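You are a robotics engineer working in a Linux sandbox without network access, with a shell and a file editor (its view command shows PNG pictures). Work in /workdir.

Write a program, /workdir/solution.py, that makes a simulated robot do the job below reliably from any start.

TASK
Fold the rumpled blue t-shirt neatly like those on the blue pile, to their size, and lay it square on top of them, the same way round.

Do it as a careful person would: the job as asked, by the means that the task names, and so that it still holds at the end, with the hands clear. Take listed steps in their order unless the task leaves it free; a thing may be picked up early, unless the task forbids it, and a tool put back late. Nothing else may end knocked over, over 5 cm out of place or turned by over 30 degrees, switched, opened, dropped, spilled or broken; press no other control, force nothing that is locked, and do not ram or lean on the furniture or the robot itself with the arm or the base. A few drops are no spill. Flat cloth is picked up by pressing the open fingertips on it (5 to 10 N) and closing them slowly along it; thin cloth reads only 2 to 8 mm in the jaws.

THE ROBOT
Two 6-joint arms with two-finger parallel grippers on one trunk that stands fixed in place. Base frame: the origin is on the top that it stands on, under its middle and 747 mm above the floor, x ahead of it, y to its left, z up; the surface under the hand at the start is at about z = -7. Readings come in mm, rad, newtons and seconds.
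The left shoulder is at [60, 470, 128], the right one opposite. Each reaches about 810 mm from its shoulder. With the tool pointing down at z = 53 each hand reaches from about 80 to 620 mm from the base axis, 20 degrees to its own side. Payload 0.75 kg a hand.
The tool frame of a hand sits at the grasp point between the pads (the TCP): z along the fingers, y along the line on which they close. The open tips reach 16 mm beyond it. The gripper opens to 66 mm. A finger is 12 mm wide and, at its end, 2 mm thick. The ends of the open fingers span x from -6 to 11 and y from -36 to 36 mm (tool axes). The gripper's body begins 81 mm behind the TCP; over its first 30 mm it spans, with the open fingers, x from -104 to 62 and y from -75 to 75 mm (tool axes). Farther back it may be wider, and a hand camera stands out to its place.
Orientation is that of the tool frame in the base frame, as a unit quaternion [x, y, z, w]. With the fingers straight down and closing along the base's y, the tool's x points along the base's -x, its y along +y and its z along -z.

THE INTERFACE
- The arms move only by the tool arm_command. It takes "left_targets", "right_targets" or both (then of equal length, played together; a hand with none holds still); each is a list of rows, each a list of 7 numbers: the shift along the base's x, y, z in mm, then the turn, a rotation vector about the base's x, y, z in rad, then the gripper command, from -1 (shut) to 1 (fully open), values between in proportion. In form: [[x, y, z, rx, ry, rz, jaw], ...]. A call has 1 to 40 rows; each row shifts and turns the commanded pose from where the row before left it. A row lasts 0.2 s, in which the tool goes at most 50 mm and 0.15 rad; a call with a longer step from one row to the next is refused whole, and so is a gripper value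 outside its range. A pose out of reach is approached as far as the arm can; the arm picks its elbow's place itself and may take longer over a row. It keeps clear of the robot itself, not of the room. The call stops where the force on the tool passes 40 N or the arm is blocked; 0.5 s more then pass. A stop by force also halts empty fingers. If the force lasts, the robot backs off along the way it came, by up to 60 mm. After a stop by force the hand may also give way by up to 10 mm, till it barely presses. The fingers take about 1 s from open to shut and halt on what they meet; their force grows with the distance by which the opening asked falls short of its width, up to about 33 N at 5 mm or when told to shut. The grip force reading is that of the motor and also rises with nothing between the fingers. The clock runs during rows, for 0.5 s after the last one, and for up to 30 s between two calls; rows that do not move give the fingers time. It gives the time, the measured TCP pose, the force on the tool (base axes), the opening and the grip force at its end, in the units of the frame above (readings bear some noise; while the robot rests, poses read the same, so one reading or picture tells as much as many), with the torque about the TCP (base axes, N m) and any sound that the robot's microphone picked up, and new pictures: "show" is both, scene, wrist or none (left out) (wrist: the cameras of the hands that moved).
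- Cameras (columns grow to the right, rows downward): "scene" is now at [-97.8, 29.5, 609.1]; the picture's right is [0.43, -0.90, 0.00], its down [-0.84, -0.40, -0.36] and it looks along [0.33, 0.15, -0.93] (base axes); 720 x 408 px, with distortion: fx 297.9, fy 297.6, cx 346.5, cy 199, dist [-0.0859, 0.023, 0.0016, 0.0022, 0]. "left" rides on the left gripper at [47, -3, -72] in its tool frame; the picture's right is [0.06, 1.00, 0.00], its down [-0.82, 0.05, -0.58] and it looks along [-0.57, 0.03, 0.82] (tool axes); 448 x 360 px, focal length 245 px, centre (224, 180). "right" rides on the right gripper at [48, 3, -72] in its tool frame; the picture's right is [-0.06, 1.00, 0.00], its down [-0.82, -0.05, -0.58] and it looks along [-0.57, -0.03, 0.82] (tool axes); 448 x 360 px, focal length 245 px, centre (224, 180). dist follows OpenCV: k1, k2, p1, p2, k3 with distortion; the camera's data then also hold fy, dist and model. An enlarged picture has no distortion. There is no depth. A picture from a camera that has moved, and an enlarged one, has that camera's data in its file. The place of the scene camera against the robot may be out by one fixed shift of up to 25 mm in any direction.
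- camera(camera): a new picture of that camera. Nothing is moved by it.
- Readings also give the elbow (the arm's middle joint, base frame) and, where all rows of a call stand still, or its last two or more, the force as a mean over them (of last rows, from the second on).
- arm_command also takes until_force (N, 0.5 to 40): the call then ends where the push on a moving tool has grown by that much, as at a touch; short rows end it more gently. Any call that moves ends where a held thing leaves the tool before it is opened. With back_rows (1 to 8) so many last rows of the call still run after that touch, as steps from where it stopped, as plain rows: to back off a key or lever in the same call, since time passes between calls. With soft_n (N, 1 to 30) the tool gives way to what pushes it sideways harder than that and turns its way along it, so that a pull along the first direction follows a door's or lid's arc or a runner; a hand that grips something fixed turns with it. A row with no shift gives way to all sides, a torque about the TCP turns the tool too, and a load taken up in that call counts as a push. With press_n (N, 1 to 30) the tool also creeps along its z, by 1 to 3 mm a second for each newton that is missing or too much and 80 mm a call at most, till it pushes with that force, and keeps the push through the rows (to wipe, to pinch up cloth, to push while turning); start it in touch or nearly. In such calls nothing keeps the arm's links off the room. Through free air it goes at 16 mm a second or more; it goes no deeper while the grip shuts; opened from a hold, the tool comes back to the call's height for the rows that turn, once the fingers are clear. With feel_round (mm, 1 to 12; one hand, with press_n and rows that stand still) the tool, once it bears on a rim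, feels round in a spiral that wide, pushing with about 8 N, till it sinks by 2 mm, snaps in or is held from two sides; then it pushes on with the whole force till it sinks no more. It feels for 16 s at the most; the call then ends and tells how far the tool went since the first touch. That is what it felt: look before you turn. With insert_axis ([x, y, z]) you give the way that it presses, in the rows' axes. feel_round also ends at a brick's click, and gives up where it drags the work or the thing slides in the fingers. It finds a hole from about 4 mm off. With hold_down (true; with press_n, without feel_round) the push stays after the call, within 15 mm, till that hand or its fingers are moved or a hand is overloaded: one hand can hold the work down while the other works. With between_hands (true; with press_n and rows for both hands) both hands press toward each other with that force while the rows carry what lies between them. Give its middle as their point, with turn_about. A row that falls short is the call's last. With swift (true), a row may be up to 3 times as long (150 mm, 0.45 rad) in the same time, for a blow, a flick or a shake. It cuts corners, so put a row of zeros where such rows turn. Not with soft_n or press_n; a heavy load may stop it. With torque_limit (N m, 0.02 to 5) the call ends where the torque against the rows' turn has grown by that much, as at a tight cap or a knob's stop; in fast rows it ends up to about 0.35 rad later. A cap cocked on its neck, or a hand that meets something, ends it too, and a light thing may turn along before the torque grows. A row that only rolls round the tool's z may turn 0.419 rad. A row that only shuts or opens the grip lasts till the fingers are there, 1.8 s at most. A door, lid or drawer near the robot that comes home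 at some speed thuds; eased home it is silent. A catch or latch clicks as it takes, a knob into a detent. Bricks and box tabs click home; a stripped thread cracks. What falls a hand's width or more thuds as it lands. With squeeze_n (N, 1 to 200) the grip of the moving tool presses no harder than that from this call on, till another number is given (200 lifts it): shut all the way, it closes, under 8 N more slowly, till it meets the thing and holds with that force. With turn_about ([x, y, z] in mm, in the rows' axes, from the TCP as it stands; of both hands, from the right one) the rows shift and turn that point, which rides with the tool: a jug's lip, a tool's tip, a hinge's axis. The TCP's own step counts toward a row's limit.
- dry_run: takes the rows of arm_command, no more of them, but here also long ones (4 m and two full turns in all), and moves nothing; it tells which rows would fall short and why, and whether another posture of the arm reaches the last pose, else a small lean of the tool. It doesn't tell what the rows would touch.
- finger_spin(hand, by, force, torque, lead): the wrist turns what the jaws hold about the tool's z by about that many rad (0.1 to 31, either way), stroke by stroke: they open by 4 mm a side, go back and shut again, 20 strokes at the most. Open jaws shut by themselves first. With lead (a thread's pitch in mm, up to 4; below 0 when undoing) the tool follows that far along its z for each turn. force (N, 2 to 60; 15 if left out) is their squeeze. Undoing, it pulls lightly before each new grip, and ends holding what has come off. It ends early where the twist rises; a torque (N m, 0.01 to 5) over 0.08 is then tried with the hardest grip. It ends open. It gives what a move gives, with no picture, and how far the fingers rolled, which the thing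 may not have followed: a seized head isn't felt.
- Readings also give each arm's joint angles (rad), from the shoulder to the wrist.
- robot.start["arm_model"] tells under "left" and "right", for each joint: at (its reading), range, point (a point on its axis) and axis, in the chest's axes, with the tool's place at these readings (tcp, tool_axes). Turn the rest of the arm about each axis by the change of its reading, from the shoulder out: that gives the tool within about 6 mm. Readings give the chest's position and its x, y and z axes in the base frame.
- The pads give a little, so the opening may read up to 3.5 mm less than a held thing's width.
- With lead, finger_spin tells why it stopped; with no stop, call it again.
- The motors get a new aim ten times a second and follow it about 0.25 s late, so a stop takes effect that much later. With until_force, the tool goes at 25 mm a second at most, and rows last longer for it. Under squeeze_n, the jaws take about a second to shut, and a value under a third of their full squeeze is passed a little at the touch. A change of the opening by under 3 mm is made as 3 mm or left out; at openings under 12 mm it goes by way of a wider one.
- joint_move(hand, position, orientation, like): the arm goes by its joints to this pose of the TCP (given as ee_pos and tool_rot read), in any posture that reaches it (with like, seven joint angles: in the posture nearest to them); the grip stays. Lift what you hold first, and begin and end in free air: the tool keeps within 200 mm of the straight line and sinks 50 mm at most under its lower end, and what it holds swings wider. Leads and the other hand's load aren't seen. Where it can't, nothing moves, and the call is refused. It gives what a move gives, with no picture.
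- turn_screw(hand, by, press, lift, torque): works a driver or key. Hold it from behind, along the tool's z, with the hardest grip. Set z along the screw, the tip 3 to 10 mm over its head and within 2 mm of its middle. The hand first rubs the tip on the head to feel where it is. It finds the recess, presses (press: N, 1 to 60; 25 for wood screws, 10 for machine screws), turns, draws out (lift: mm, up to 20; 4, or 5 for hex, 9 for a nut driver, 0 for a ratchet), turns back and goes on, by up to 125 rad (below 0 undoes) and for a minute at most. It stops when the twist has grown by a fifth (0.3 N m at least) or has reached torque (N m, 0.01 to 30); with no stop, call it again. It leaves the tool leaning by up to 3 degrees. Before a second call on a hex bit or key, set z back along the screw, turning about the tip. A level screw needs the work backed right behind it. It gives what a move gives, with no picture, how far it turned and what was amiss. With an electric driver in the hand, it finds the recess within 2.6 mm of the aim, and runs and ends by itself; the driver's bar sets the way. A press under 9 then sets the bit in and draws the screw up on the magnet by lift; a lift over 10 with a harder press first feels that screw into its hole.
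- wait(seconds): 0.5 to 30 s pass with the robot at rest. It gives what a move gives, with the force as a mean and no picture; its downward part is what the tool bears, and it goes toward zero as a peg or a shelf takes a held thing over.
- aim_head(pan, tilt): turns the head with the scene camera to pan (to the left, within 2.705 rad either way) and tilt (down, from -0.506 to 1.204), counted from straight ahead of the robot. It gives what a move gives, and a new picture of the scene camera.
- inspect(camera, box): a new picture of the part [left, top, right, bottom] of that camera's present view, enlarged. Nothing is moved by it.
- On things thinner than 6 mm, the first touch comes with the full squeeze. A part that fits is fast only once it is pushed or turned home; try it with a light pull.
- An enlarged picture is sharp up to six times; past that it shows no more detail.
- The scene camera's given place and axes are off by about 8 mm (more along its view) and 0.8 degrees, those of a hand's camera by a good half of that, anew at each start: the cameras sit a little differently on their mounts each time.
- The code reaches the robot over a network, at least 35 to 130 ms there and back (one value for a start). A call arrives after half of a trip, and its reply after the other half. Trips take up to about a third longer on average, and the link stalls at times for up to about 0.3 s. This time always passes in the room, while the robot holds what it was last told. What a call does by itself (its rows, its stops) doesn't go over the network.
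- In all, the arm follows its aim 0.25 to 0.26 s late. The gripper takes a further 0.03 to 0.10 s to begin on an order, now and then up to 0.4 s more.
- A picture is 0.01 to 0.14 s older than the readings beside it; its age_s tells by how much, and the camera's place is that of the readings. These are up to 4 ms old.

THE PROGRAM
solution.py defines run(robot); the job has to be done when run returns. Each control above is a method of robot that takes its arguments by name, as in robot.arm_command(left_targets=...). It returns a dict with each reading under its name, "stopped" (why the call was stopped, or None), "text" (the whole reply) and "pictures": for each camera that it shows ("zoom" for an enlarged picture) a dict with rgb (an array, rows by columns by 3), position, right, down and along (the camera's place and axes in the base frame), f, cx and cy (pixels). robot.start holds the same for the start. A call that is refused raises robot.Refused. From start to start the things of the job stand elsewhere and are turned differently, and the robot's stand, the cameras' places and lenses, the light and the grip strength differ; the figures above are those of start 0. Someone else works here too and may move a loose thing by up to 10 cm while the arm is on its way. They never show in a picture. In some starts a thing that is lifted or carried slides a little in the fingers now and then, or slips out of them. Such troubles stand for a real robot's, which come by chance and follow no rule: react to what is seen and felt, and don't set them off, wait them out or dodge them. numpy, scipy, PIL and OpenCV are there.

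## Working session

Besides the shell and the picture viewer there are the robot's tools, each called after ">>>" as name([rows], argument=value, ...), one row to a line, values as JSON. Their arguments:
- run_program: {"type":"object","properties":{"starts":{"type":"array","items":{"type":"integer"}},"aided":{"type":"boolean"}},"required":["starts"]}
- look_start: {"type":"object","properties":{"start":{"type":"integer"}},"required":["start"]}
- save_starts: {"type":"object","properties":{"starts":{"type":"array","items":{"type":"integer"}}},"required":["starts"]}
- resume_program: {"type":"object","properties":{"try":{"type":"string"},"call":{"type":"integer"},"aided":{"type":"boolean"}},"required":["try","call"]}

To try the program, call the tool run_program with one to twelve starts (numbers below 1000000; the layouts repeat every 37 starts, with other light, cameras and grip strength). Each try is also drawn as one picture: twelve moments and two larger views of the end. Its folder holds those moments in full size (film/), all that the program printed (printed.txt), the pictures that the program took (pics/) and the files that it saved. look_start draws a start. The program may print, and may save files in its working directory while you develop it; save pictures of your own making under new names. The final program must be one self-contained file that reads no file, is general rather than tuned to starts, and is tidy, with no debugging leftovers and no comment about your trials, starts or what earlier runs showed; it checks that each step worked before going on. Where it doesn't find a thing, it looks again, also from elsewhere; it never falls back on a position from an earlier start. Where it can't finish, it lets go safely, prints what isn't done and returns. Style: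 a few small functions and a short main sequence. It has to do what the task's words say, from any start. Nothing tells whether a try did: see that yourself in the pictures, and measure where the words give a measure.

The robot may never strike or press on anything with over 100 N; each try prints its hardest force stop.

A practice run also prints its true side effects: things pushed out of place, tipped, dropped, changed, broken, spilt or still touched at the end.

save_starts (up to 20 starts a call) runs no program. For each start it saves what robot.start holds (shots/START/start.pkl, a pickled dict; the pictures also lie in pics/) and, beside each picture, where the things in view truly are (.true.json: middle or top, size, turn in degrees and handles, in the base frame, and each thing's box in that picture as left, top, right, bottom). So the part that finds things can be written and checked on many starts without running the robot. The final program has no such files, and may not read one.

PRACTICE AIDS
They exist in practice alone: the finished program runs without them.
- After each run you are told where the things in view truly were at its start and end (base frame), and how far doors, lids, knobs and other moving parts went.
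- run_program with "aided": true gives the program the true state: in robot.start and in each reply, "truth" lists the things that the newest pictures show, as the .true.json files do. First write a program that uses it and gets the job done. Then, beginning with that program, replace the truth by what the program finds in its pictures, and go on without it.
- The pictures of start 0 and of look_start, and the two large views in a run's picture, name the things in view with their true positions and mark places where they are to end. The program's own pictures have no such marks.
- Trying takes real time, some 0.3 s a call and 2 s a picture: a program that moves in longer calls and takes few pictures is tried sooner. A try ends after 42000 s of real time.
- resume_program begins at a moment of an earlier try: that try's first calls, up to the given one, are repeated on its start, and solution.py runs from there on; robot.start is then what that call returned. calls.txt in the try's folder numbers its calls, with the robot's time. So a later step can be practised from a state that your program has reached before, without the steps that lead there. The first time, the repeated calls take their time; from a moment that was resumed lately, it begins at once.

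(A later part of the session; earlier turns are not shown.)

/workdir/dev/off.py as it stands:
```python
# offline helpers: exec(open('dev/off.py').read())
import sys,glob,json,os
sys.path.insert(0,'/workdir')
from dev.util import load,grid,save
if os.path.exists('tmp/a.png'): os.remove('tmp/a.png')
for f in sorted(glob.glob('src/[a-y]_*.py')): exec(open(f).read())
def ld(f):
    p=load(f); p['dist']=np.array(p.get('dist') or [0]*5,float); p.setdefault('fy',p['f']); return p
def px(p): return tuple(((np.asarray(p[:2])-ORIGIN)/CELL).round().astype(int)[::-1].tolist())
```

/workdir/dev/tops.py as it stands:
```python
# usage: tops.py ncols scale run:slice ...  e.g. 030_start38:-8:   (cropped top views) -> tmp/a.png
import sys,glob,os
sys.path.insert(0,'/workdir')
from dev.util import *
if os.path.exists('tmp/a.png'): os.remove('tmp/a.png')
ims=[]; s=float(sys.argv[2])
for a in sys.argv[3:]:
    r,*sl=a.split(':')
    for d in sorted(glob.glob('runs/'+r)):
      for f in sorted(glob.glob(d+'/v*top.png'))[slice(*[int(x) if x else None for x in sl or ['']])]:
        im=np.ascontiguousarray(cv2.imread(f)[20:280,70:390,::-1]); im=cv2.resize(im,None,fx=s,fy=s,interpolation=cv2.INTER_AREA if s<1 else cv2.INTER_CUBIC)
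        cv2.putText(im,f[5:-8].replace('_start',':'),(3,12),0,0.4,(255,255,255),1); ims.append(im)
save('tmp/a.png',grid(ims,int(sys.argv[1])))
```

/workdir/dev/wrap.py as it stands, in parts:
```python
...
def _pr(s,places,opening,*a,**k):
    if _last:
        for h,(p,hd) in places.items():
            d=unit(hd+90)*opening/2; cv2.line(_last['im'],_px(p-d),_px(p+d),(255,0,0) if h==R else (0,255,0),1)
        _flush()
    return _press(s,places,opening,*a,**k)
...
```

```bash
cd /workdir; cat src/c_survey.py src/c_z_pattern.py src/d_unfold.py src/e_fold.py; cat dev/sum.sh dev/sub.py dev/mk.py
```

```text
# ---------------------------------------------------------------- finding things

class Pile:
    """The pile of folded shirts: middle, size, height and the direction of the collars."""

    def __init__(self, rig, top):
        cam = rig.look(at_height([[-120, 0], [-120, 460], [rig.edge[0], 0], [rig.edge[0], 460]], top / 2))
        self.top = top
        views = [sample(cam, at_height(GRID, z)) for z in (rig.table + 5, top)]
        self.shadow, upper = [max(blobs(blueness(v) > rig.blue, 15000) or [GRID[..., 0] > np.inf],
                                  key=lambda m: emblem(v, m).sum()) for v in views]
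        spot = emblem(views[1], upper)
        if spot.sum() * CELL ** 2 < 500:
            raise Setback("the pile is not in sight")
        middle, size, turn = cv2.minAreaRect(outline(self.shadow & upper).astype(np.float32))
        turn += 90 * (size[0] < size[1])
        self.middle, self.width, self.length = np.array(middle), min(size) + 12, max(size) + 16
        self.emblem = GRID[spot].mean(0)
        self.collar = wrap(turn + 180 * ((self.emblem - middle) @ unit(turn) > 0))
        self.side = cv2.boxPoints((middle, (self.length, self.width), turn))[:, 1].min()

    def distance(self, points):
        local = (points - self.middle) @ np.array([unit(self.collar), unit(self.collar + 90)]).T
        return length(np.maximum(np.abs(local) - [self.length / 2, self.width / 2], 0))

    def covered(self, rig):
        """Whether something lies on the pile."""
        offset = self.offset(rig, 0)
        return offset is None or length(offset) > 6

    def offset(self, rig, thick=24):
        """How far the print of a shirt on the pile lies from that of the pile: toward the collar, and across."""
        z = self.top + thick
        view = sample(rig.look(at_height(self.middle + 190 * unit(np.r_[0:360:45]).T, z)), at_height(GRID, z))
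        cloth = ndimage.binary_fill_holes(blueness(view) > rig.blue)
        spot = emblem(view, cloth & (self.distance(GRID) < 50))
        if spot.sum() * CELL ** 2 < 500:
            return None
        return turned(GRID[spot].mean(0) - self.emblem, -self.collar)


def shirt_view(rig, thick=4):
    """Top view of the work area and the mask of the loose shirt in it."""
    far = min(rig.edge[0] + 20, 520)
    cam = rig.look(at_height([[-90, -440], [-90, 260], [far, -440], [far, 260]], 0))
    view = sample(cam, at_height(GRID, rig.table + 4))
    cloth = np.minimum(blueness(view), blueness(sample(cam, at_height(GRID, rig.table + thick)))) > rig.blue
    cloth &= ~ndimage.binary_dilation(rig.pile.shadow, iterations=3)
    found = blobs(cloth, 4000)
    if not found:
        raise Setback("the shirt is not in sight")
    return view, found[0]


def survey(rig):
    """Calibrate the camera, choose the work frame, and find the table and the pile."""
    rig.park()
    rig.error = mounting_error(rig.aim(1.15))
    view = sample(rig.camera(rig.scene), at_height(GRID, rig.table))
    rig.blue = 0.55 * np.median(blueness(view)[blueness(view) > rig.blue])
    spots = [emblem(view, m) for m in blobs(blueness(view) > rig.blue, 15000)]
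    if not np.any(spots):
        raise Setback("the pile is not in sight")
    rig.mirror[1] = np.sign(GRID[max(spots, key=np.sum)][:, 1].mean())
    rig.edge = far_edge(sample(rig.camera(rig.scene), at_height(GRID, rig.table)))
    pile = Pile(rig, rig.table + 60)
    top = rig.press({L: (pile.middle, angle(pile.middle - SHOULDER[L][:2]), 0)}, 20, 3, pile.top + 6)
    rig.park([L])
    rig.pile = Pile(rig, top)


# A flat shirt: u across from its middle, v up from its hem. Its sides are folded in along u = +-FOLD.
HEM, CUFF, SLEEVE, FOLD, NECK = np.array([[152, 0], [205, 246], [253, 327], [85, 416], [54, 432]], float)
HALF = np.array([HEM, [162, 259], CUFF, SLEEVE, [150, 384], FOLD, NECK, [25, 424]])
WAIST, SEAM = np.array([[89, 20], [95, 386]], float)  # where the fold line is pinched
PATTERN = np.r_[HALF, HALF[::-1] * [-1, 1]]
RIM = np.concatenate([np.linspace(a, b, int(length(b - a) / 5), endpoint=False)
                      for a, b in zip(PATTERN, np.roll(PATTERN, -1, 0))])


class Shirt:
    """The flat pattern, matched to the part of the shirt that lies on the table in front of the hands."""

    def __init__(self, view, mask, flat, turns):
        self.flat, self.face_up = flat, printed(view, mask).sum() * CELL ** 2 > 100
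        self.area = (mask & flat).sum() * CELL ** 2
        self.depth = CELL * (ndimage.distance_transform_edt(mask) - ndimage.distance_transform_edt(~mask))
        votes = cv2.resize(np.float32(flat * (2.0 * mask - 1)), None, fx=0.25, fy=0.25, interpolation=cv2.INTER_AREA)
        cell, middle, found = 4 * CELL, np.array([0, 220]), []
        for turn in turns:
            shape = turned(PATTERN - middle, turn)[:, ::-1] / cell + 40
            stencil = cv2.fillPoly(np.zeros((81, 81), np.float32), [np.int32(shape * 8)], 1, shift=3)
            score = cv2.filter2D(votes, -1, stencil, borderType=cv2.BORDER_CONSTANT)
            best = ORIGIN + cell * (np.array(np.unravel_index(score.argmax(), score.shape)) + 0.4)
            found.append((score.max() / votes.clip(0).sum(), *(best - turned(middle, turn)), turn))
        self.match, *pose = max(found)
        self.pose, self.misfit = self.refine(np.array(pose), np.ones(len(RIM)))

    def refine(self, start, weights):
        """The pose that best lays the weighted rim on the outline, and how far off it still is."""
        def read(field, pose):
            cells = (pose[:2] + turned(RIM, pose[2]) - ORIGIN) / CELL
            return ndimage.map_coordinates(field, cells.T, order=1, output=float)
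        weights = weights * read(self.flat, start)
        pose = least_squares(lambda p: np.r_[weights * read(self.depth, p), 0.1 * (p - start)], start,
                             loss="soft_l1", f_scale=3).x
        return pose, np.abs(read(self.depth, pose)) @ weights / max(weights.sum(), 1e-6)

    def find(self, point):
        """Where a point of the pattern lies, how the cloth is turned there, and the misfit around it."""
        pose, misfit = self.refine(self.pose, np.exp(-(length(RIM - point) / 130) ** 2))
        return pose[:2] + turned(point, pose[2]), pose[2], misfit

    def spot(self, place):
        """The point of the pattern that lies at a place."""
        return turned(place - self.pose[:2], -self.pose[2])


# ---------------------------------------------------------------- opening the shirt out

# Pairs of points for the left and the right hand. Laying the shirt out by the second pair bares the first.
HOLDS = [(WAIST, SEAM), (HEM, SEAM)]

# Ways in which the shirt hangs: the x at which each hand begins to lay it down, and how deep it hangs there.
# Held across its middle it hangs doubled, and held by a side it lands with that side folded in.
DOUBLED, CORNERED, CREASED = ((70, 50), (255, 255)), ((40, -40), (275, 305)), ((70, -40), (235, 305))


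def nip(rig, hand, tip, outward, bite=24):
    """The place for a pinch that takes so much of an edge or corner, with one finger outside it.

    The left hand has only one way round, from which it turns along with the shirt and twists no corner.
    """
    point = tip - (bite - 20) * unit(outward)
    return point, rig.stance(hand, point, [outward + 90] if hand == L else [outward + 90, outward - 90])


def take_tip(rig, hand, toward=None):
    """Pinch the shirt's sharpest tip, or the one that lies farthest in a direction."""
    _, mask = shirt_view(rig)
    tips = corners(mask, 45 if toward is None else 25)
    if toward is not None:
        tips.sort(key=lambda c: -c[0] @ unit(toward))
    for tip, outward in tips:
        try:
            place = nip(rig, hand, tip, outward)
        except Setback:
            continue
        if rig.room(tip) > 20 and length(GRID[rig.pile.shadow] - tip).min() > 14:
            return rig.pinch({hand: place}, outward + 180, 2)
    raise Setback("no tip of the shirt is within reach")


def trail(rig, hand):
    """Let the shirt hang from one hand, lay its lowest point down and take that with the other hand.

    Gives the length of cloth between the hands.
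    """
    other, here, side = HANDS[hand == L], rig.tip(hand), OUT[hand]
    x, y = np.clip(rig.edge[0] - 160, 170, 240), -60 if hand == L else min(rig.pile.side - 60, 60)

    def stage(gone, z):
        return {hand: ([x, y + side * gone, z], -72 * side)}
    rig.release([other])
    rig.park([other])
    rig.move({hand: ([(here[0] + x) / 2, here[1], max(here[2], 250)], rig.heading(hand))}, stage(80, 450), stage(0, 520))
    rig.grip([hand], 0, 4)
    rest = [stage(270, 230), {R: ([240, y - 480, 25], 90)}] if hand == R else [stage(175, 340)]
    rig.move(stage(0, 470), stage(140, 350), *rest, step=32)
    take_tip(rig, other, -90 * side)
    return rig.span() + 20 if hand == R else length(HEM - SLEEVE * [-1, 1]) - 40


def lay_out(rig, span, hang):
    """Hang the shirt from both hands and lay it out away from the robot, along the table's far edge."""
    firsts, depths = hang
    away = rig.away()
    y = turned(rig.pile.middle, -away)[1] - rig.pile.width / 2
    y = min(y + 45, 180) if hang == DOUBLED else min(y - 75, 60)
    last = min(rig.edge[0] - 16, 430 if hang == DOUBLED else 382 + 0.45 * y)
    wound = 115 * (hang == CORNERED)  # the left hand turns along with the corner that it holds

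    def stage(xs, z, lean=0):
        left, right = turned(np.c_[xs, [y, y - span]], away)
        out = right - SHOULDER[R][:2]
        push = out * max(115 / length(out) - 1, 0)
        high = max(rig.table + z, rig.pile.top + 50 - 4 * rig.pile.distance(left + push))
        return {L: ([*(left + push), high], away - 90 + wound, 0 if wound else -lean),
                R: ([*(right + push), rig.table + z], away + 90, lean)}

    def ahead(z, first, depth):
        wiped = np.clip(last - 1.1 * (depth - 23), first + 35, first + 75)
        return np.interp(z, [max(depth - 15 - (last - wiped) / 1.1, 8), depth - 15, depth + 15], [last, wiped, first])

    def laying(z):
        return stage([ahead(z, *side) for side in zip(firsts, depths)], z, 30 * max(1 - z / 280, 0))
    rig.move({h: (np.maximum(rig.tip(h), [130, -np.inf, 170]), rig.heading(h)) for h in HANDS},
             stage([200, 200], min(depths[1] + 60, 420)), laying(min(depths[1] + 50, 420)), step=38)
    rig.move(laying(depths[1] + 20), step=8)
    rig.move(*map(laying, np.linspace(depths[1] - 15, 8, 8)), step=32)


def laid_shirt(rig, hang):
    """The shirt as it lies in front of the hands that have laid it out."""
    view, mask = shirt_view(rig)
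    ahead = (GRID - rig.tip(R)[:2]) @ unit(rig.away())
    return Shirt(view, mask, (ahead < -50) & ~rig.pile.shadow & np.isfinite(view[..., 0]),
                 range(0, 360, 3) if hang == DOUBLED else range(150, 220, 3))


def grip_at(rig, shirt, hand, point):
    """The place for a pinch at a point of the pattern, which has to lie flat and bare."""
    place, turn, misfit = shirt.find(point)
    if misfit > 9 or place[0] > rig.tip(hand)[0] - 90:
        raise Setback("the shirt does not lie open")
    return place, rig.stance(hand, place, [turn + 90 * OUT[hand]])


def next_hold(rig, shirt):
    """The best pair of points to hold next, and the pinches that it takes; None if there is none."""
    if shirt.match < 0.85 or shirt.area < 45000 or abs(wrap(shirt.pose[2])) < 100:
        return None
    for pair in [np.multiply(pair, [side, 1]) for pair in HOLDS for side in (1, -1)]:
        kept = pair[0, 1] == HEM[1]
        if kept and length(shirt.spot(rig.tip(L)[:2]) - pair[0]) > 80:
            continue
        try:
            return pair, {h: grip_at(rig, shirt, h, p) for h, p in zip(HANDS, pair) if h == R or not kept}
        except Setback:
            continue
    return None


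def pick_up(rig):
    """Get hold of the shirt with one hand, wherever it is; gives that hand."""
    for hand in (R, L):
        if rig.opening[hand] == 0 and rig.holds(hand):
            return hand
    if min(rig.tip(h)[1] * OUT[h] for h in HANDS) < 450:
        rig.release(HANDS)
        rig.park()
    try:
        take_tip(rig, R)
    except Setback:
        if not rig.pile.covered(rig):
            raise
        place = rig.pile.middle - [0, 40]
        rig.pinch({R: (place, angle(place - SHOULDER[R][:2]))}, level=rig.pile.top + 30)
    return R


def open_out(rig):
    """From any state, try to lay the shirt out face down with its far side folded in."""
    span, hang, face_down = trail(rig, pick_up(rig)), DOUBLED, False
    for _ in range(STEPS):
        lay_out(rig, span, hang)
        shirt = laid_shirt(rig, hang)
        if face_down and shirt.match > 0.9:
            rig.release(HANDS)
            return rig.park()
        hold = next_hold(rig, shirt)
        if hold is None:
            rig.release([L])
            take_tip(rig, L, 140)
            span, hang, face_down = trail(rig, L), DOUBLED, False
        else:
            (left, right), places = hold
            rig.release(places)
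            rig.pinch(places, 90)
            span, hang = (length(left - right) + 6, CREASED) if L in places else (length(left - right) - 15, CORNERED)
            face_down = hang == CREASED and shirt.face_up
    raise Setback("the shirt does not lie open")


# ---------------------------------------------------------------- folding and stacking

class Folded:
    """The partly folded shirt, in a frame that is turned with it: its outline and its bounds."""

    def __init__(self, rig, thick, turn=None):
        _, mask = shirt_view(rig, thick)
        points, edge = GRID[mask], outline(mask)
        if turn is None:
            turns = np.r_[-30:30:0.5]
            ahead = edge @ unit(turns)
            turn = turns[np.exp(-((ahead - np.percentile(ahead, 92, axis=0)) / 5) ** 2).sum(0).argmax()]
        self.turn, self.points, self.edge = turn, turned(points, -turn), turned(edge, -turn)
        (self.near, self.right), (self.far, self.left) = np.percentile(self.points, [1, 99], axis=0) + [[-2], [2]]
        self.right = self.edge[:, 1].min()

    def place(self, x, y):
        return turned([x, y], self.turn)

    def sides(self, y):
        """Where the near and the far side lie around a y."""
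        return np.percentile(self.points[np.abs(self.points[:, 1] - y) < 35, 0], [1, 99]) + [-2, 2]

    def corners(self, end, far_hand, depth):
        """Points near the two corners of the left (1) or the right (-1) end, so far in from that end."""
        near, far = self.sides(self.left - 30 if end > 0 else self.right + 55)
        xs = [far - 15 if h == far_hand else near + 17 for h in HANDS]
        return np.array([[x, end * (max(end * self.edge[np.abs(self.edge[:, 0] - x) < 5, 1]) - depth)] for x in xs])

    def grips(self, rig, points):
        """Places for pinching along the shirt at a point for each hand."""
        return {h: (p, rig.stance(h, p, [self.turn])) for h, p in zip(HANDS, turned(points, self.turn))}

    def sighted(self, rig, hand, guess, spread):
        """How far the outline has shifted, as a hand's camera sees it past the hem in its fingers."""
        cam, tip = rig.hand_view(hand), rig.tip(hand)
        view, eye = sample(cam, at_height(GRID, rig.table + 2)), cam["position"]
        passing = eye[:2] + (GRID - eye[:2]) * (eye[2] - tip[2]) / (eye[2] - rig.table)
        free = ndimage.binary_erosion(np.isfinite(view[..., 0]), iterations=2) & (length(GRID - tip[:2]) < 130)
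        free &= ((passing - tip[:2]) @ unit(self.turn + 90) < -18) & (rig.room(GRID) > 10)
        cloth = blueness(view) > np.percentile(blueness(np.float32(cam["rgb"])), [5, 85]).mean()
        seen = turned(GRID[free & cloth & ndimage.binary_dilation(free & ~cloth)], -self.turn)
        shifts = guess + np.mgrid[-1:1:41j, -1:1:41j].reshape(2, -1).T * spread
        off = cKDTree(self.edge).query(seen - shifts[:, None])[0]
        return shifts[np.argmax(np.exp(-(off / 3) ** 2).sum(1) - 5 * (length(shifts - guess) / spread) ** 2)]


def carried(grips, shifts, heights, lean=0, toward=0):
    """The stage with the hands shifted from their grips, and their fingers leaning toward a direction."""
    shifts, heights = np.broadcast_to(shifts, (2, 2)), np.broadcast_to(heights, 2)
    return {h: ([*(grips[h][0] + v), z], grips[h][1], lean * unit(toward - grips[h][1])[1])
            for h, v, z in zip(HANDS, shifts, heights)}


def eased(hand, point, heading):
    """The nearest heading that a wrist can take at a point."""
    bearing = angle(point - SHOULDER[hand][:2])
    return np.clip(heading, bearing - 156, bearing + 156)


def fold_side(rig):
    """Pull the near sleeve flat and fold the near side in to the width of the pile."""
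    shirt = Folded(rig, 8)
    tips = np.array([shirt.edge[np.argmax(shirt.edge @ [-1, 1])] - [0, 16],
                     shirt.edge[np.argmax(shirt.edge @ [-1, -0.4])]])
    grips = {h: nip(rig, h, shirt.place(*tip), shirt.turn + 180) for h, tip in zip(HANDS, tips)}
    rig.pinch(grips, shirt.turn, 2)
    flat = [shirt.far - FOLD[0] - SLEEVE[0] + 10, shirt.right + NECK[1] - SLEEVE[1] - 5]
    pull = np.clip(flat - tips[1], [-50, -35], 0)
    grips[R] = grips[R][0] + shirt.place(*pull), grips[R][1] - 0.4 * pull[1]
    widths = rig.pile.width - np.array([24, 17])
    ways = 2 * ([shirt.sides(y)[1] - x for x, y in tips] - widths - [0, pull[0]]) - [25, 30]

    def stage(part):
        return carried(grips, np.outer(part * ways, unit(shirt.turn)),
                       rig.table + 14 + (15 + 0.3 * ways) * np.sin(np.pi * part), 30 * part, shirt.turn + 180)
    rig.move(stage(0), step=15)
    ways += 2 * np.clip(Folded(rig, 8, shirt.turn).far - shirt.far, -30, 0)
    rig.move(*map(stage, np.linspace(0.2, 1, 5)), step=25)
    now = Folded(rig, 8)
    ways += np.clip(2 * ([np.ptp(now.sides(y)) for y in (now.left - 30, now.right + 100)] - widths), 0, 60)
    rig.move(stage(1), step=15)
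    rig.release(HANDS)
    rig.park()


def fold_half(rig):
    """Draw the strip within reach of both hands and fold its hem up, to the length of the pile."""
    strip = Folded(rig, 10)
    hem, shoulders = strip.corners(1, L, 4), strip.corners(-1, L, 0)
    upper = hem[:, 1].mean() - 20 - strip.right - rig.pile.length
    draw = max(min(rig.pile.side - 55, 50 if abs(rig.pile.collar) > 90 else 10) - strip.place(strip.near, strip.right + rig.pile.length)[1], 0)
    rig.pitch[R] = 30
    grips = strip.grips(rig, hem)
    rig.pinch(grips, strip.turn - 90, 4)
    shift = np.array([0, draw])

    def stage(y, z):
        return carried(grips, strip.place(*(shift + [np.mean(shoulders - hem, axis=0)[0], y])), rig.table + z)
    rig.move(carried(grips, strip.place(0, -45), rig.table + 110), stage(-100, 150),
             stage(-20 - upper, 150), stage(-20 - 1.6 * upper, 100), stage(-2 * upper, 45), step=25)
    shift = np.mean([strip.sighted(rig, h, shift, 40) for h in HANDS], axis=0)
    rig.settle(stage(-20 - 2 * upper, 26))
    rig.release(HANDS, strip.turn - 90)
    rig.park()
    return Folded(rig, 16, strip.turn)


def stack(rig, shirt):
    """Lift the folded shirt by its fold, let its collar down beside theirs and draw it over the pile."""
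    pile = rig.pile = Pile(rig, rig.pile.top)
    swing = wrap(pile.collar - shirt.turn - 90)
    far, near = HANDS if swing > 0 else HANDS[::-1]
    grips = shirt.grips(rig, shirt.corners(1, far, 5))
    rig.pitch[near] = 35
    rig.pinch(grips, shirt.turn - 90, 9)
    half = length(grips[far][0] - grips[near][0]) / 2
    clear = (grips[L][0] + grips[R][0]) / 2 + shirt.place(0, -20)

    def stage(place, z, part=1, lean=0):
        heading = shirt.turn + part * swing
        points = {far: place + half * unit(heading), near: place - half * unit(heading)}
        return carried({h: (p, eased(h, p, heading)) for h, p in points.items()}, 0, pile.top + z, lean, pile.collar)

    def over(back, z, lean=0):
        return stage(pile.middle + [0, 6] + (back + 20 - pile.length / 2) * unit(pile.collar), z, 1, lean)
    rig.move(stage(clear, 90, 0), stage(clear, 200, 0), stage([220, 80], 245, 0.6), over(230, 235), step=30)
    rig.move(over(230, 205), step=12)
    rig.move(over(230, np.array([168, 160])), step=15)
    rig.move(over(150, np.array([160, 152])), over(105, np.array([126, 120]), 15), over(68, 75, 30), step=20)
    rig.move(over(30, 30, 45), step=15)
    pile.offset(rig)
    rig.settle(over(0, 18, 45))
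    rig.release(HANDS)
    rig.park()
for d in runs/$1_*; do echo; echo "--- ${d:5} $(grep -o '#[0-9]* t[0-9.]* r[0-9]*' $d/log.txt | tail -1)"; grep -v '^[a-z_.]* #[0-9]* t[0-9.]* r[0-9]*  |' $d/log.txt | grep -v '^==\|^TRUEP\|^survey [-1]' | cut -c1-${2:-150} | sed 's/\.0\([],]\|$\)/\1/g; s/np.float64//g; s/, /,/g; s/  */ /g; s/near,far,right,left.*size//; s/HOLD spots//; s/.right./R/; s/.left./L/; s/FOLDED turn/F/; s/\. / /g; s/\.\]/]/g; s/^shirt \([0-9.]*\) \[.* \([-0-9]*\)\]/\1 a\2/; s/\[\[-*89,20\],\[-*95,386\]\]/TURN/; s/\[\[-*152,0\],\[-*95,386\]\]/F1/; s/\[\[-*152,0\],\[-*253,327\]\]/D/; s/\[\[-*253,327\],\[-*253,327\]\]/S/' | tr '\n' ';'; done; echo
def sub(p,*pairs):
    s=open(p).read()
    for a,b in zip(pairs[::2],pairs[1::2]):
        assert a in s,(p,a); s=s.replace(a,b)
    open(p,'w').write(s)
def func(p,name,new):
    """replace a top-level def/class or a method"""
    import re
    s=open(p).read(); m=re.search(r'^( *)(def|class) '+name+r'\b',s,re.M); ind=len(m.group(1))
    e=re.search(r'\n\n+(?= {0,%d}\S)'%ind,s[m.end():]); end=m.end()+e.start() if e else len(s.rstrip('\n'))
    open(p,'w').write(s[:m.start()]+new.strip('\n')+s[end:])
# usage: mk.py dev/jN.py [run call]  -> solution.py = src/[a-y]_*.py + dev/wrap.py + job (+ saved survey state for resuming)
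import sys,glob,zlib,base64
s=''.join(open(f).read() for f in sorted(glob.glob('src/[a-y]_*.py')))+open('dev/wrap.py').read()+open(sys.argv[1]).read()
if len(sys.argv)>2: s+='\nSTATE=(%r,%d)\n'%(base64.b64encode(zlib.compress(open(f'runs/{sys.argv[2]}/state.pkl','rb').read())),int(sys.argv[3]))
compile(s,'s','exec'); open('solution.py','w').write(s)
```

```bash
cd /workdir; sed -i 's/for h,(p,hd) in places.items():/for h,(p,hd,*_) in places.items():/' dev/wrap.py; python3 dev/mk.py dev/j4.py; tail -18 solution.py; grep -n "^STATE" solution.py; cat dev/fake.py | head -80
```

```text
    try:
        rig=resumed(robot,*STATE) if STATE else Rig(robot)
        job(rig)
    except Exception as e:
        log('FAILED',_tb.format_exc()[-700:] if not isinstance(e,Setback) else e)
STEPS=8
def job(rig):
    for k in range(3):
        try:
            if rig.pile is None: survey(rig)
            open_out(rig)
            log('== fold_side'); fold_side(rig)
            log('== fold_half'); p=fold_half(rig)
            log('== stack'); stack(rig,p)
            return rig.pile.offset(rig)
        except Setback as e:
            log('SETBACK',e)
            if rig.now['time']>170: return
936:STATE=None
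# kinematic smoke test of the motion code: python3 dev/fake.py [pilex piley collar E]
exec(open('dev/off.py').read())
import pickle
a=[float(v) for v in sys.argv[1:5] if v!='-q'] or [176,163,186,420]
POSES=[]
class Fake:
    def __init__(s):
        s.start={'time':0,'stopped':None}
        for h in HANDS: s.start.update({h+'_ee_pos':np.array([300,480*OUT[h],240.]),h+'_tool_rot':[0,1,0,0],h+'_finger_gap':40})
        s.n=dict(s.start)
    def arm_command(s,**k):
        out=[]
        for h in HANDS:
            rows=k.get(h+'_targets') or []
            for r in rows:
                assert length(r[:3])<=50 and length(r[3:6])<=.15,r
                s.n[h+'_ee_pos']=s.n[h+'_ee_pos']+r[:3]; s.n[h+'_tool_rot']=(Rotation.from_rotvec(r[3:6])*Rotation.from_quat(s.n[h+'_tool_rot'])).as_quat(); s.n[h+'_finger_gap']=max(33*(r[6]+1),5)
            n=len(rows) or 0
        return dict(s.n)
rig=Rig(Fake()); rig.edge=(a[3],0.0)
P=Pile.__new__(Pile); P.__dict__=dict(top=58,middle=np.array(a[:2]),width=189,length=229,collar=wrap(a[2]),side=a[1]-100,shadow=GRID[...,0]>1e9); rig.pile=P
Pile.offset=lambda *k:None
Pile=lambda *k:P
_poses=Rig.poses
def poses(s,stage):
    r=_poses(s,stage); POSES.append(r); t=[]
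    for h,(p,q) in r.items():
        z=q.apply([0,0,1]); o=s.options(h,*stage[h]); i=np.argmin((o[0]*q.inv()).magnitude())
        e=(q*DOWN.inv()).as_euler('ZXY',degrees=True)
        t.append(f"{h[0]} {p.round().astype(int).tolist()} h{e[0]:.0f} r{e[1]:.0f} p{-e[2]:.0f} c{o[1][i]:.0f}")
    if '-q' not in sys.argv: print('  ',' | '.join(t))
    return r
Rig.poses=poses
def poly(pts):
    m=np.zeros(CELLS,np.uint8); cv2.fillPoly(m,[np.int32([px(p) for p in pts])],1); return m>0
M=[]
Folded.sighted=lambda s,rig,h,g,sp:np.array(g)+([-15,0] if sp>40 else 0)
wr=lambda *a:0
def shirt_view(rig,*k): return None,(M.pop(0) if len(M)>1 else M[0])
X=min(a[3]-18,372); Y=min(a[1]-95-55,70)+20
def rect(x0,x1,y0,y1): return poly([[x0,y0],[x1,y0],[x1,y1],[x0,y1]])
M[:]=[poly([[X-95+min(u,95),Y-v] for u,v in RIM]),rect(X-170,X,Y-418,Y)]
print('fold_side'); fold_side(rig)
F=min(P.side-55,50 if a[2]>90 else 10); BITE=30
M[:]=[rect(X-170,X,Y-418,Y),rect(X-177,X-7,F-229,F)]
print('fold_half'); p=fold_half(rig)
print('stack'); stack(rig,p)
print('lay'); rig.opening={L:0,R:0}
for sp,hg in ((370,CORNERED),): lay_out(rig,sp,hg)
take_tip=lambda *a:0; print('trail'); trail(rig,L)
```

>>> run_program(starts=[39,41,42,43,45,46,58,60], aided=true)

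```text
start 39: the program ran to its end; ended at 251 s after 122 calls; force stops 0; side effects: none; picture: runs/045_start39/film.png
truly, at the start (base frame, mm): rumpled blue t-shirt middle [201.0, -207.0, 19.0], its own corners (two of the hem, then the upper outer ends) [[182.0, -202.0, -6.0], [222.0, -256.0, -6.0], [247.0, -289.0, -2.0], [128.0, -140.0, -6.0]], the middle of its top edge [212.0, -321.0, -6.0], 24% lying open; folded blue t-shirt middle [184.0, 232.0, 45.0], turned 87.0 degrees; folded blue t-shirt middle [171.0, 233.0, 24.0], turned 89.0 degrees; folded blue t-shirt middle [180.0, 230.0, 3.0], turned 86.0 degrees
truly, at the end (base frame, mm): rumpled blue t-shirt middle [190.0, 228.0, 67.0], its own corners (two of the hem, then the upper outer ends) [[103.0, 121.0, 45.0], [101.0, 302.0, 58.0], [149.0, 190.0, 70.0], [113.0, 231.0, 65.0]], the middle of its top edge [79.0, 260.0, 57.0], 31% lying open; folded blue t-shirt middle [185.0, 232.0, 45.0], turned 88.0 degrees; folded blue t-shirt middle [172.0, 233.0, 24.0], turned 89.0 degrees; folded blue t-shirt middle [180.0, 229.0, 3.0], turned 87.0 degrees

start 41: the program ran to its end; ended at 442 s after 233 calls; force stops 1, the hardest at 40 N; side effects: shop shirt is still touched; picture: runs/045_start41/film.png
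truly, at the start (base frame, mm): rumpled blue t-shirt middle [126.0, 146.0, 23.0], its own corners (two of the hem, then the upper outer ends) [[143.0, 139.0, -2.0], [111.0, 197.0, -2.0], [91.0, 234.0, 2.0], [189.0, 70.0, -2.0]], the middle of its top edge [130.0, 261.0, -2.0], 24% lying open; folded blue t-shirt middle [84.0, -241.0, 49.0], turned -94.0 degrees; folded blue t-shirt middle [97.0, -243.0, 28.0], turned -93.0 degrees; folded blue t-shirt middle [89.0, -239.0, 7.0], turned -96.0 degrees
truly, at the end (base frame, mm): rumpled blue t-shirt middle [258.0, -24.0, 91.0], its own corners (two of the hem, then the upper outer ends) [[210.0, -142.0, 196.0], [214.0, -137.0, 227.0], [208.0, 42.0, 7.0], [336.0, 20.0, -2.0]], the middle of its top edge [289.0, 85.0, 4.0], 24% lying open; folded blue t-shirt middle [84.0, -243.0, 49.0], turned -95.0 degrees; folded blue t-shirt middle [96.0, -245.0, 28.0], turned -94.0 degrees; folded blue t-shirt middle [88.0, -241.0, 7.0], turned -96.0 degrees

start 42: the program ran to its end; ended at 257 s after 121 calls; force stops 0; side effects: none; picture: runs/045_start42/film.png
truly, at the start (base frame, mm): rumpled blue t-shirt middle [262.0, -199.0, 17.0], its own corners (two of the hem, then the upper outer ends) [[247.0, -187.0, -7.0], [264.0, -252.0, -7.0], [275.0, -293.0, -3.0], [219.0, -110.0, -8.0]], the middle of its top edge [231.0, -309.0, -7.0], 24% lying open; folded blue t-shirt middle [203.0, 244.0, 43.0], turned 94.0 degrees; folded blue t-shirt middle [190.0, 244.0, 22.0], turned 95.0 degrees; folded blue t-shirt middle [199.0, 241.0, 2.0], turned 92.0 degrees
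truly, at the end (base frame, mm): rumpled blue t-shirt middle [223.0, 245.0, 67.0], its own corners (two of the hem, then the upper outer ends) [[133.0, 154.0, 59.0], [129.0, 308.0, 57.0], [180.0, 194.0, 67.0], [181.0, 258.0, 60.0]], the middle of its top edge [111.0, 224.0, 58.0], 28% lying open; folded blue t-shirt middle [203.0, 245.0, 43.0], turned 94.0 degrees; folded blue t-shirt middle [190.0, 245.0, 22.0], turned 95.0 degrees; folded blue t-shirt middle [199.0, 242.0, 2.0], turned 92.0 degrees

start 43: the program ran to its end; ended at 210 s after 103 calls; force stops 0; side effects: shop shirt is still touched; picture: runs/045_start43/film.png
truly, at the start (base frame, mm): rumpled blue t-shirt middle [147.0, -170.0, 20.0], its own corners (two of the hem, then the upper outer ends) [[128.0, -168.0, -4.0], [176.0, -215.0, -4.0], [206.0, -244.0, 0.0], [64.0, -116.0, -4.0]], the middle of its top edge [177.0, -281.0, -4.0], 24% lying open; folded blue t-shirt middle [137.0, 192.0, 47.0], turned 92.0 degrees; folded blue t-shirt middle [124.0, 193.0, 26.0], turned 93.0 degrees; folded blue t-shirt middle [133.0, 190.0, 5.0], turned 91.0 degrees
truly, at the end (base frame, mm): rumpled blue t-shirt middle [239.0, -179.0, 1.0], its own corners (two of the hem, then the upper outer ends) [[137.0, 38.0, -3.0], [295.0, 28.0, 1.0], [220.0, -284.0, 8.0], [52.0, -257.0, -4.0]], the middle of its top edge [255.0, -374.0, -3.0], 71% lying open; folded blue t-shirt middle [133.0, 190.0, 5.0], turned 91.0 degrees; folded blue t-shirt middle [124.0, 193.0, 26.0], turned 93.0 degrees; folded blue t-shirt middle [137.0, 193.0, 47.0], turned 92.0 degrees

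start 45: the program ran to its end; ended at 246 s after 122 calls; force stops 0; side effects: none; picture: runs/045_start45/film.png
truly, at the start (base frame, mm): rumpled blue t-shirt middle [295.0, -241.0, 19.0], its own corners (two of the hem, then the upper outer ends) [[276.0, -239.0, -5.0], [324.0, -285.0, -5.0], [355.0, -314.0, -1.0], [212.0, -188.0, -6.0]], the middle of its top edge [326.0, -351.0, -5.0], 24% lying open; folded blue t-shirt middle [176.0, 163.0, 45.0], turned 96.0 degrees
truly, at the end (base frame, mm): rumpled blue t-shirt middle [183.0, 147.0, 69.0], its own corners (two of the hem, then the upper outer ends) [[141.0, 47.0, 47.0], [99.0, 224.0, 59.0], [127.0, 103.0, 68.0], [145.0, 140.0, 69.0]], the middle of its top edge [62.0, 122.0, 50.0], 31% lying open; folded blue t-shirt middle [166.0, 160.0, 24.0], turned 98.0 degrees; folded blue t-shirt middle [175.0, 158.0, 3.0], turned 96.0 degrees

start 46: the program ran to its end; ended at 367 s after 186 calls; force stops 0; side effects: none; picture: runs/045_start46/film.png
truly, at the start (base frame, mm): rumpled blue t-shirt middle [225.0, 192.0, 26.0], its own corners (two of the hem, then the upper outer ends) [[241.0, 181.0, 1.0], [223.0, 245.0, 1.0], [210.0, 286.0, 5.0], [271.0, 104.0, 1.0]], the middle of its top edge [254.0, 303.0, 1.0], 23% lying open; folded blue t-shirt middle [160.0, -225.0, 52.0], turned -94.0 degrees; folded blue t-shirt middle [173.0, -226.0, 31.0], turned -92.0 degrees; folded blue t-shirt middle [165.0, -223.0, 10.0], turned -95.0 degrees
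truly, at the end (base frame, mm): rumpled blue t-shirt middle [314.0, 174.0, 12.0], its own corners (two of the hem, then the upper outer ends) [[327.0, 266.0, 16.0], [244.0, 220.0, 16.0], [347.0, 214.0, 14.0], [241.0, 197.0, 5.0]], the middle of its top edge [297.0, 297.0, 2.0], 29% lying open

start 58: the program ran to its end; ended at 256 s after 121 calls; force stops 0; side effects: none; picture: runs/045_start58/film.png
truly, at the start (base frame, mm): rumpled blue t-shirt middle [279.0, -72.0, 22.0], its own corners (two of the hem, then the upper outer ends) [[260.0, -68.0, -2.0], [304.0, -118.0, -2.0], [333.0, -150.0, 2.0], [200.0, -12.0, -3.0]], the middle of its top edge [301.0, -184.0, -2.0], 24% lying open; folded blue t-shirt middle [237.0, 298.0, 49.0], turned 93.0 degrees; folded blue t-shirt middle [224.0, 298.0, 27.0], turned 94.0 degrees; folded blue t-shirt middle [233.0, 295.0, 7.0], turned 91.0 degrees
truly, at the end (base frame, mm): rumpled blue t-shirt middle [252.0, 288.0, 74.0], its own corners (two of the hem, then the upper outer ends) [[187.0, 231.0, 75.0], [170.0, 353.0, 60.0], [190.0, 256.0, 72.0], [190.0, 292.0, 61.0]], the middle of its top edge [133.0, 277.0, 61.0], 27% lying open; folded blue t-shirt middle [238.0, 298.0, 49.0], turned 93.0 degrees; folded blue t-shirt middle [224.0, 298.0, 27.0], turned 94.0 degrees; folded blue t-shirt middle [233.0, 295.0, 7.0], turned 91.0 degrees

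start 60: the program ran to its end; ended at 301 s after 147 calls; force stops 0; side effects: shirt pile was pushed out of place; picture: runs/045_start60/film.png
truly, at the start (base frame, mm): rumpled blue t-shirt middle [126.0, -220.0, 20.0], its own corners (two of the hem, then the upper outer ends) [[110.0, -211.0, -5.0], [135.0, -273.0, -5.0], [152.0, -312.0, -1.0], [71.0, -138.0, -5.0]], the middle of its top edge [111.0, -334.0, -5.0], 24% lying open; folded blue t-shirt middle [114.0, 224.0, 46.0], turned 96.0 degrees; folded blue t-shirt middle [101.0, 223.0, 25.0], turned 97.0 degrees
truly, at the end (base frame, mm): rumpled blue t-shirt middle [35.0, 193.0, 66.0], its own corners (two of the hem, then the upper outer ends) [[125.0, 249.0, 56.0], [106.0, 119.0, 58.0], [93.0, 224.0, 70.0], [82.0, 171.0, 62.0]], the middle of its top edge [156.0, 195.0, 58.0], 29% lying open; folded blue t-shirt middle [98.0, 228.0, 25.0], turned 97.0 degrees; folded blue t-shirt middle [108.0, 225.0, 4.0], turned 95.0 degrees
```

```bash
cd /workdir; bash dev/sum.sh 045; python3 dev/place.py '045_*'; cat dev/end.py; python3 dev/end.py 260 -2,-1 '045_start39' 045_start42 045_start45 045_start58 045_start60
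```

```text
--- 045_start39 #121 t251.2 r2312
0.96 a127 3.7 up 67248; [[158,29],[-192,319]] -> (F1,[R]);0.96 a186 4.9 down 87104; [[-115,4],[-62,384]] -> (TURN,[L,R]);0.97 a178 3.8 up 81680; [[-66,12],[-66,394]] -> (TURN,[L,R]);0.97 a180 3.5 down 79736;F -1.5  303 433;F -1.5  244 407;F -1.5  172 425;F -1.0  171 429;SIGHT l [ -6 -22];SIGHT r [-20 -30];F -1.0  178 214;OFFSET [ 39 -25];OFFSET [ 7 -23];
--- 045_start41 #233 t442.4 r3379
0.87 a281 15.2 down 70744; [[-182,291],[254,205]] -> None;0.92 a295 7.9 down 44268; [[-181,279],[261,73]] -> None;open_out.lay_out.move #83 t157.2 r1147 stopped in row 7 Rhand): the force on the tool passed its limit at 40 N (t |l [67,169,273] h-90 t2 F[0,-1;0.89 a288 8.3 up 55320; [[-164,267],[270,132]] -> None;0.87 a285 13.6 down 58908; [[-205,272],[253,150]] -> None;0.9 a294 11.1 down 55028; [[-182,296],[256,107]] -> None;0.86 a82 8.3 down 27408; [[274,331],[-203,259]] -> None;0.85 a125 14.8 down 56112; [[202,75],[-194,352]] -> None;0.84 a283 12.6 down 44900; [[-213,232],[250,123]] -> None;SETBACK the shirt does not lie open;
--- 045_start42 #120 t256.5 r2350
0.97 a131 3.4 up 66176; [[170,37],[-188,307]] -> (F1,[R]);0.94 a196 6.5 down 78828; [[-110,21],[-32,394]] -> (TURN,[L,R]);0.97 a190 4.4 up 83148; [[-94,33],[-53,405]] -> (TURN,[L,R]);0.98 a187 4.4 down 81996;F 5.5  304 436;F 5.5  256 425;F 5.0  179 432;F 5.0  173 435;SIGHT l [0 0];SIGHT r [-24 -8];F 5.0  191 217;OFFSET [21 -9];OFFSET [ -8 -14];
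--- 045_start43 #103 t210.1 r1660
0.96 a131 4.8 up 73408; [[152,23],[-230,325]] -> (F1,[R]);0.95 a184 6.0 down 92840; [[-112,-3],[-99,382]] -> (TURN,[L,R]);0.94 a176 7.6 up 79300; [[-52,12],[-88,392]] -> (TURN,[L,R]);0.95 a181 5.8 down 77660;F 3.0  295 430;SETBACK the fingers did not catch the cloth;
--- 045_start45 #121 t246.3 r2207
0.97 a137 3.4 up 68824; [[150,20],[-166,300]] -> (F1,[R]);0.96 a197 4.8 down 85912; [[-119,6],[-49,387]] -> (TURN,[L,R]);0.95 a185 6.0 up 74768; [[-53,13],[-57,397]] -> (TURN,[L,R]);0.92 a193 10.3 down 67504;F 6.0  250 437;F 6.0  245 357;F 9.0  154 416;F 9.5  159 423;SIGHT l [-10 -24];SIGHT r [-38 -32];F 9.5  171 223;OFFSET [ 61 -16];PILE MOVED 119 stack.release.grip [ 3 -1 -3 1];PILE MOVED 120 stack.release.move [0 0 3 0];OFFSET [29 -6];
--- 045_start46 #186 t367.0 r3083
PILE MOVED 31 open_out.lay_out.move [ 2 6 0 -2];0.85 a264 13.4 down 43432; [[-228,153],[150,193]] -> None;0.97 a133 3.9 down 69456; [[139,17],[-216,354]] -> (F1,[R]);0.77 a173 20.8 up 55132; [[-3,-3],[-56,379]] -> None;0.98 a267 3.0 down 65920; [[-198,252],[277,278]] -> None;0.97 a130 3.6 up 67896; [[148,31],[-223,348]] -> (F1,[R]);0.96 a191 4.0 down 94684; [[-143,5],[-74,386]] -> (TURN,[L,R]);0.96 a180 3.8 up 77272; [[-62,20],[-61,402]] -> (TURN,[L,R]);0.97 a182 3.0 down 77028;F -0.5  293 417;F -0.5  292 363;F -2.0  177 413;F -0.5  173 418;SIGHT l [ 12 -40];SIGHT r [ 16 -40];SETBACK an arm did not get to its place;
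--- 045_start58 #120 t255.3 r2529
0.97 a133 2.9 up 69680; [[160,19],[-179,302]] -> (F1,[R]);0.95 a191 5.5 down 87244; [[-117,4],[-65,384]] -> (TURN,[L,R]);0.96 a184 4.7 up 80372; [[-70,14],[-60,395]] -> (TURN,[L,R]);0.97 a187 4.3 down 75928;F 4.0  289 432;F 4.0  232 376;F 5.5  163 424;F 6.0  162 425;SIGHT l [ 4 -32];SIGHT r [-18 -24];F 6.0  174 215;OFFSET [ 42 -23];OFFSET [ 4 -11];
--- 045_start60 #146 t301.2 r2676
0.99 a277 3.8 down 72248; [[-232,284],[207,270]] -> None;PILE MOVED 50 open_out.trail.move [-34 -27 0 -20];0.97 a136 3.8 up 68476; [[151,24],[-220,345]] -> (F1,[R]);0.98 a195 3.4 down 87760; [[-117,10],[-57,390]] -> (TURN,[L,R]);0.98 a187 3.1 up 83888; [[-82,10],[-69,395]] -> (TURN,[L,R]);0.97 a188 4.7 down 81092;F 5.0  292 436;F 5.0  297 412;F 5.5  178 427;F 5.5  173 428;PILE MOVED 116 pinch.press.move [-1 -1 4 1];PILE MOVED 117 pinch.press.settle [ -2 -27 31 -4];PILE MOVED 118 pinch.press.grip [-24 -25 -19 24];PILE MOVED 119 fold_half.pinch.grip [ 2 0 -8 -3];PILE MOVED 120 fold_half.pinch.shift [-2 3 -2 -1];PILE MOVED 121 fold_half.move [ 0 7 -6 -3];SIGHT l [ -8 -30];SIGHT r [ 8 -20];F 5.5  185 214;OFFSET None;OFFSET [-14 32];
045:39 err [ 1. -1.] hang [[135, -80, 168], [137, 62, 159]] neck [173 -35] | end [[-95, -78], [-90, 61]] hem [[78, 114], [86, -67]] neck [107 -25]
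045:42 err [-1. -0.] hang [[135, -81, 167], [134, 71, 162]] neck [144  15] | end [[-93, -83], [-94, 63]] hem [[75, 87], [70, -67]] neck [93 16]
045:45 err [ 3. -1.] hang [[135, -70, 168], [139, 57, 163]] neck [161   2] | end [[-92, -72], [-91, 58]] hem [[52, 109], [72, -71]] neck [121  25]
045:58 err [-1. -1.] hang [[138, -70, 168], [138, 64, 178]] neck [163  23] | end [[-95, -73], [-93, 54]] hem [[55, 63], [64, -59]] neck [106  14]
045:60 err [-70. -65.] hang [[-144, -104, 169], [-136, 36, 158]] neck [-153  -35] | end [[85, -116], [93, 21]] hem [[-84, -86], [-49, 40]] neck [-108  -29]
# usage: end.py px run...  -> per run: before fold 2, strip, packet, pile (with the pile's rectangle), rectified with mounting error
exec(open('dev/off.py').read())
import pickle
ims=[]; n=int(sys.argv[1]); cols=sys.argv[2]
for d in sorted(sum([glob.glob('runs/'+a) for a in sys.argv[3:]],[])):
    if '== stack' not in open(d+'/log.txt').read(): continue
    st=pickle.load(open(d+'/state.pkl','rb')); P=st['pile']
    fs=sorted(glob.glob(d+'/pics/*_zoom.png'))
    for c in cols.split(','):
        cam=remounted(ld(fs[int(c)]),st['error']); cam.update({k:cam[k]*st['mirror'] for k in("position","right","down","along")})
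        x,y,z,h=(*P['middle'],P['top']+18,165) if int(c)>-3 else (275,-80,12,165) if int(c)>-5 else (240,-140,4,240)
        t=np.linspace(h,-h,n); g=np.stack(np.meshgrid(x+t,y+t,indexing='ij'),-1)
        im=np.nan_to_num(sample(cam,at_height(g,z))); im=np.ascontiguousarray((255*(im/255)**.8).astype(np.uint8))
        if int(c)>-3:
            b=cv2.boxPoints((tuple(P['middle']),(229,189),P['collar']))
            cv2.polylines(im,[np.int32((h-(b-[x,y]))[:,::-1]*n/2/h)],True,(255,0,0),1)
        cv2.putText(im,d[5:].replace('_start',':'),(3,12),0,0.4,(255,255,255),1); ims.append(im)
k=len(cols.split(','))
save('tmp/a.png',grid(ims,max(k,min(len(ims),1500//n)//k*k)))
```

View /workdir/tmp/a.png

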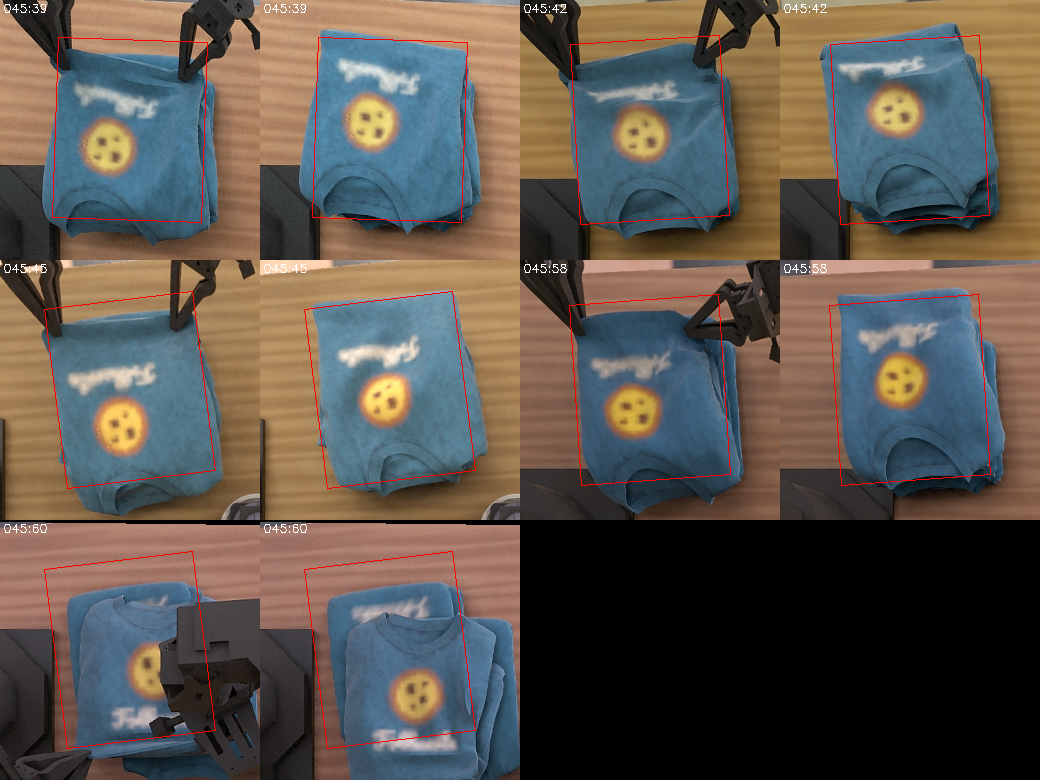

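```bash
cd /workdir; ls runs/045_start39/film runs/045_start41 | tr '\n' ' '; python3 dev/tops.py 6 0.5 045_start41:0:240; sed -n '/#4[0-9] /p;/#5[0-2] /p' runs/045_start60/log.txt | cut -c1-170
```

```text
runs/045_start39/film: 00_0s.png 01_17s.png 02_35s.png 03_47s.png 04_66s.png 05_87s.png 06_112s.png 07_134s.png 08_158s.png 09_177s.png 10_216s.png 11_251s.png  runs/045_start41: calls.txt film film.png log.txt m012.npz m025.npz m034.npz m037.npz m050.npz m060.npz m063.npz m075.npz m085.npz m088.npz m101.npz m111.npz m114.npz m126.npz m136.npz m139.npz m151.npz m160.npz m163.npz m175.npz m185.npz m188.npz m201.npz m211.npz m214.npz m227.npz pics printed.txt solution.py state.pkl v012_top.png v025_top.png v034_top.png v037_top.png v050_top.png v060_top.png v063_top.png v075_top.png v085_top.png v088_top.png v101_top.png v111_top.png v114_top.png v126_top.png v136_top.png v139_top.png v151_top.png v160_top.png v163_top.png v175_top.png v185_top.png v188_top.png v201_top.png v211_top.png v214_top.png v227_top.png pinch.press.move #40 t74.3 r617  |l [75,79,53] h-99 t4 F[0,-2,4] g40.3  T[[108,-217,-4],[69,83,2],[328,193,7],[367,-220,12],[258,-52,0]]
pinch.press.settle #41 t75.7 r632  |l [76,78,0] h-99 t4 F[0,-2,4] g40.3  T[[108,-217,-4],[69,83,2],[328,193,7],[367,-220,12],[258,-52,0]]
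pinch.press.grip #42 t77.3 r652  |l [76,76,-7] h-99 t4 F[0,0,15] g40.3  T[[108,-217,-4],[70,85,2],[328,193,7],[367,-220,12],[258,-52,0]]
take_tip.pinch.grip #43 t78.8 r670  |l [78,74,-7] h-99 t5 F[2,-3,14] g2.8  T[[107,-222,-4],[71,79,4],[323,193,6],[367,-220,12],[255,-53,0]]
take_tip.pinch.shift #44 t79.7 r680  |l [77,86,5] h-99 t2 F[1,2,-6] g2.8  T[[103,-219,-4],[70,91,17],[323,193,6],[366,-220,12],[252,-52,0]]
trail.release.grip #45 t80.9 r693  |r [373,-237,-2] h95 t31 F[-10,-6,0] g25.7  T[[99,-216,-4],[69,91,17],[322,194,6],[362,-221,20],[248,-50,0]]
trail.release.move #46 t82.4 r705  |r [398,-234,78] h96 t2 F[9,6,0] g25.7  T[[99,-216,-4],[69,91,17],[323,194,6],[368,-217,22],[248,-50,0]]
trail.park.move #47 t85.0 r727  |r [305,-475,248] h45 t2 F[7,1,4] g25.7  T[[99,-216,-4],[69,91,17],[323,194,6],[368,-217,22],[248,-50,0]]
open_out.trail.move #48 t89.5 r772  |l [210,-69,530] h-72 t82 F[1,-2,4] g2.5  T[[199,-11,278],[205,-54,532],[228,-59,190],[178,-128,65],[247,-47,112]]
open_out.trail.grip #49 t91.0 r781  |l [210,-70,530] h-72 t82 F[1,1,2] g2.5  T[[205,-9,278],[205,-55,532],[233,-52,189],[182,-126,63],[254,-39,112]]
open_out.trail.move #50 t93.9 r800  |l [204,115,342] h-72 t6 F[-4,10,-13] g2.5  T[[185,175,79],[194,121,352],[219,134,0],[174,-111,-5],[234,-22,-5]]
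pinch.press.move #52 t98.2 r828  |r [176,-127,43] h149 t3 F[1,2,4] g39.7  T[[191,173,79],[194,122,352],[219,134,0],[174,-111,-5],[234,-21,-5]]
```

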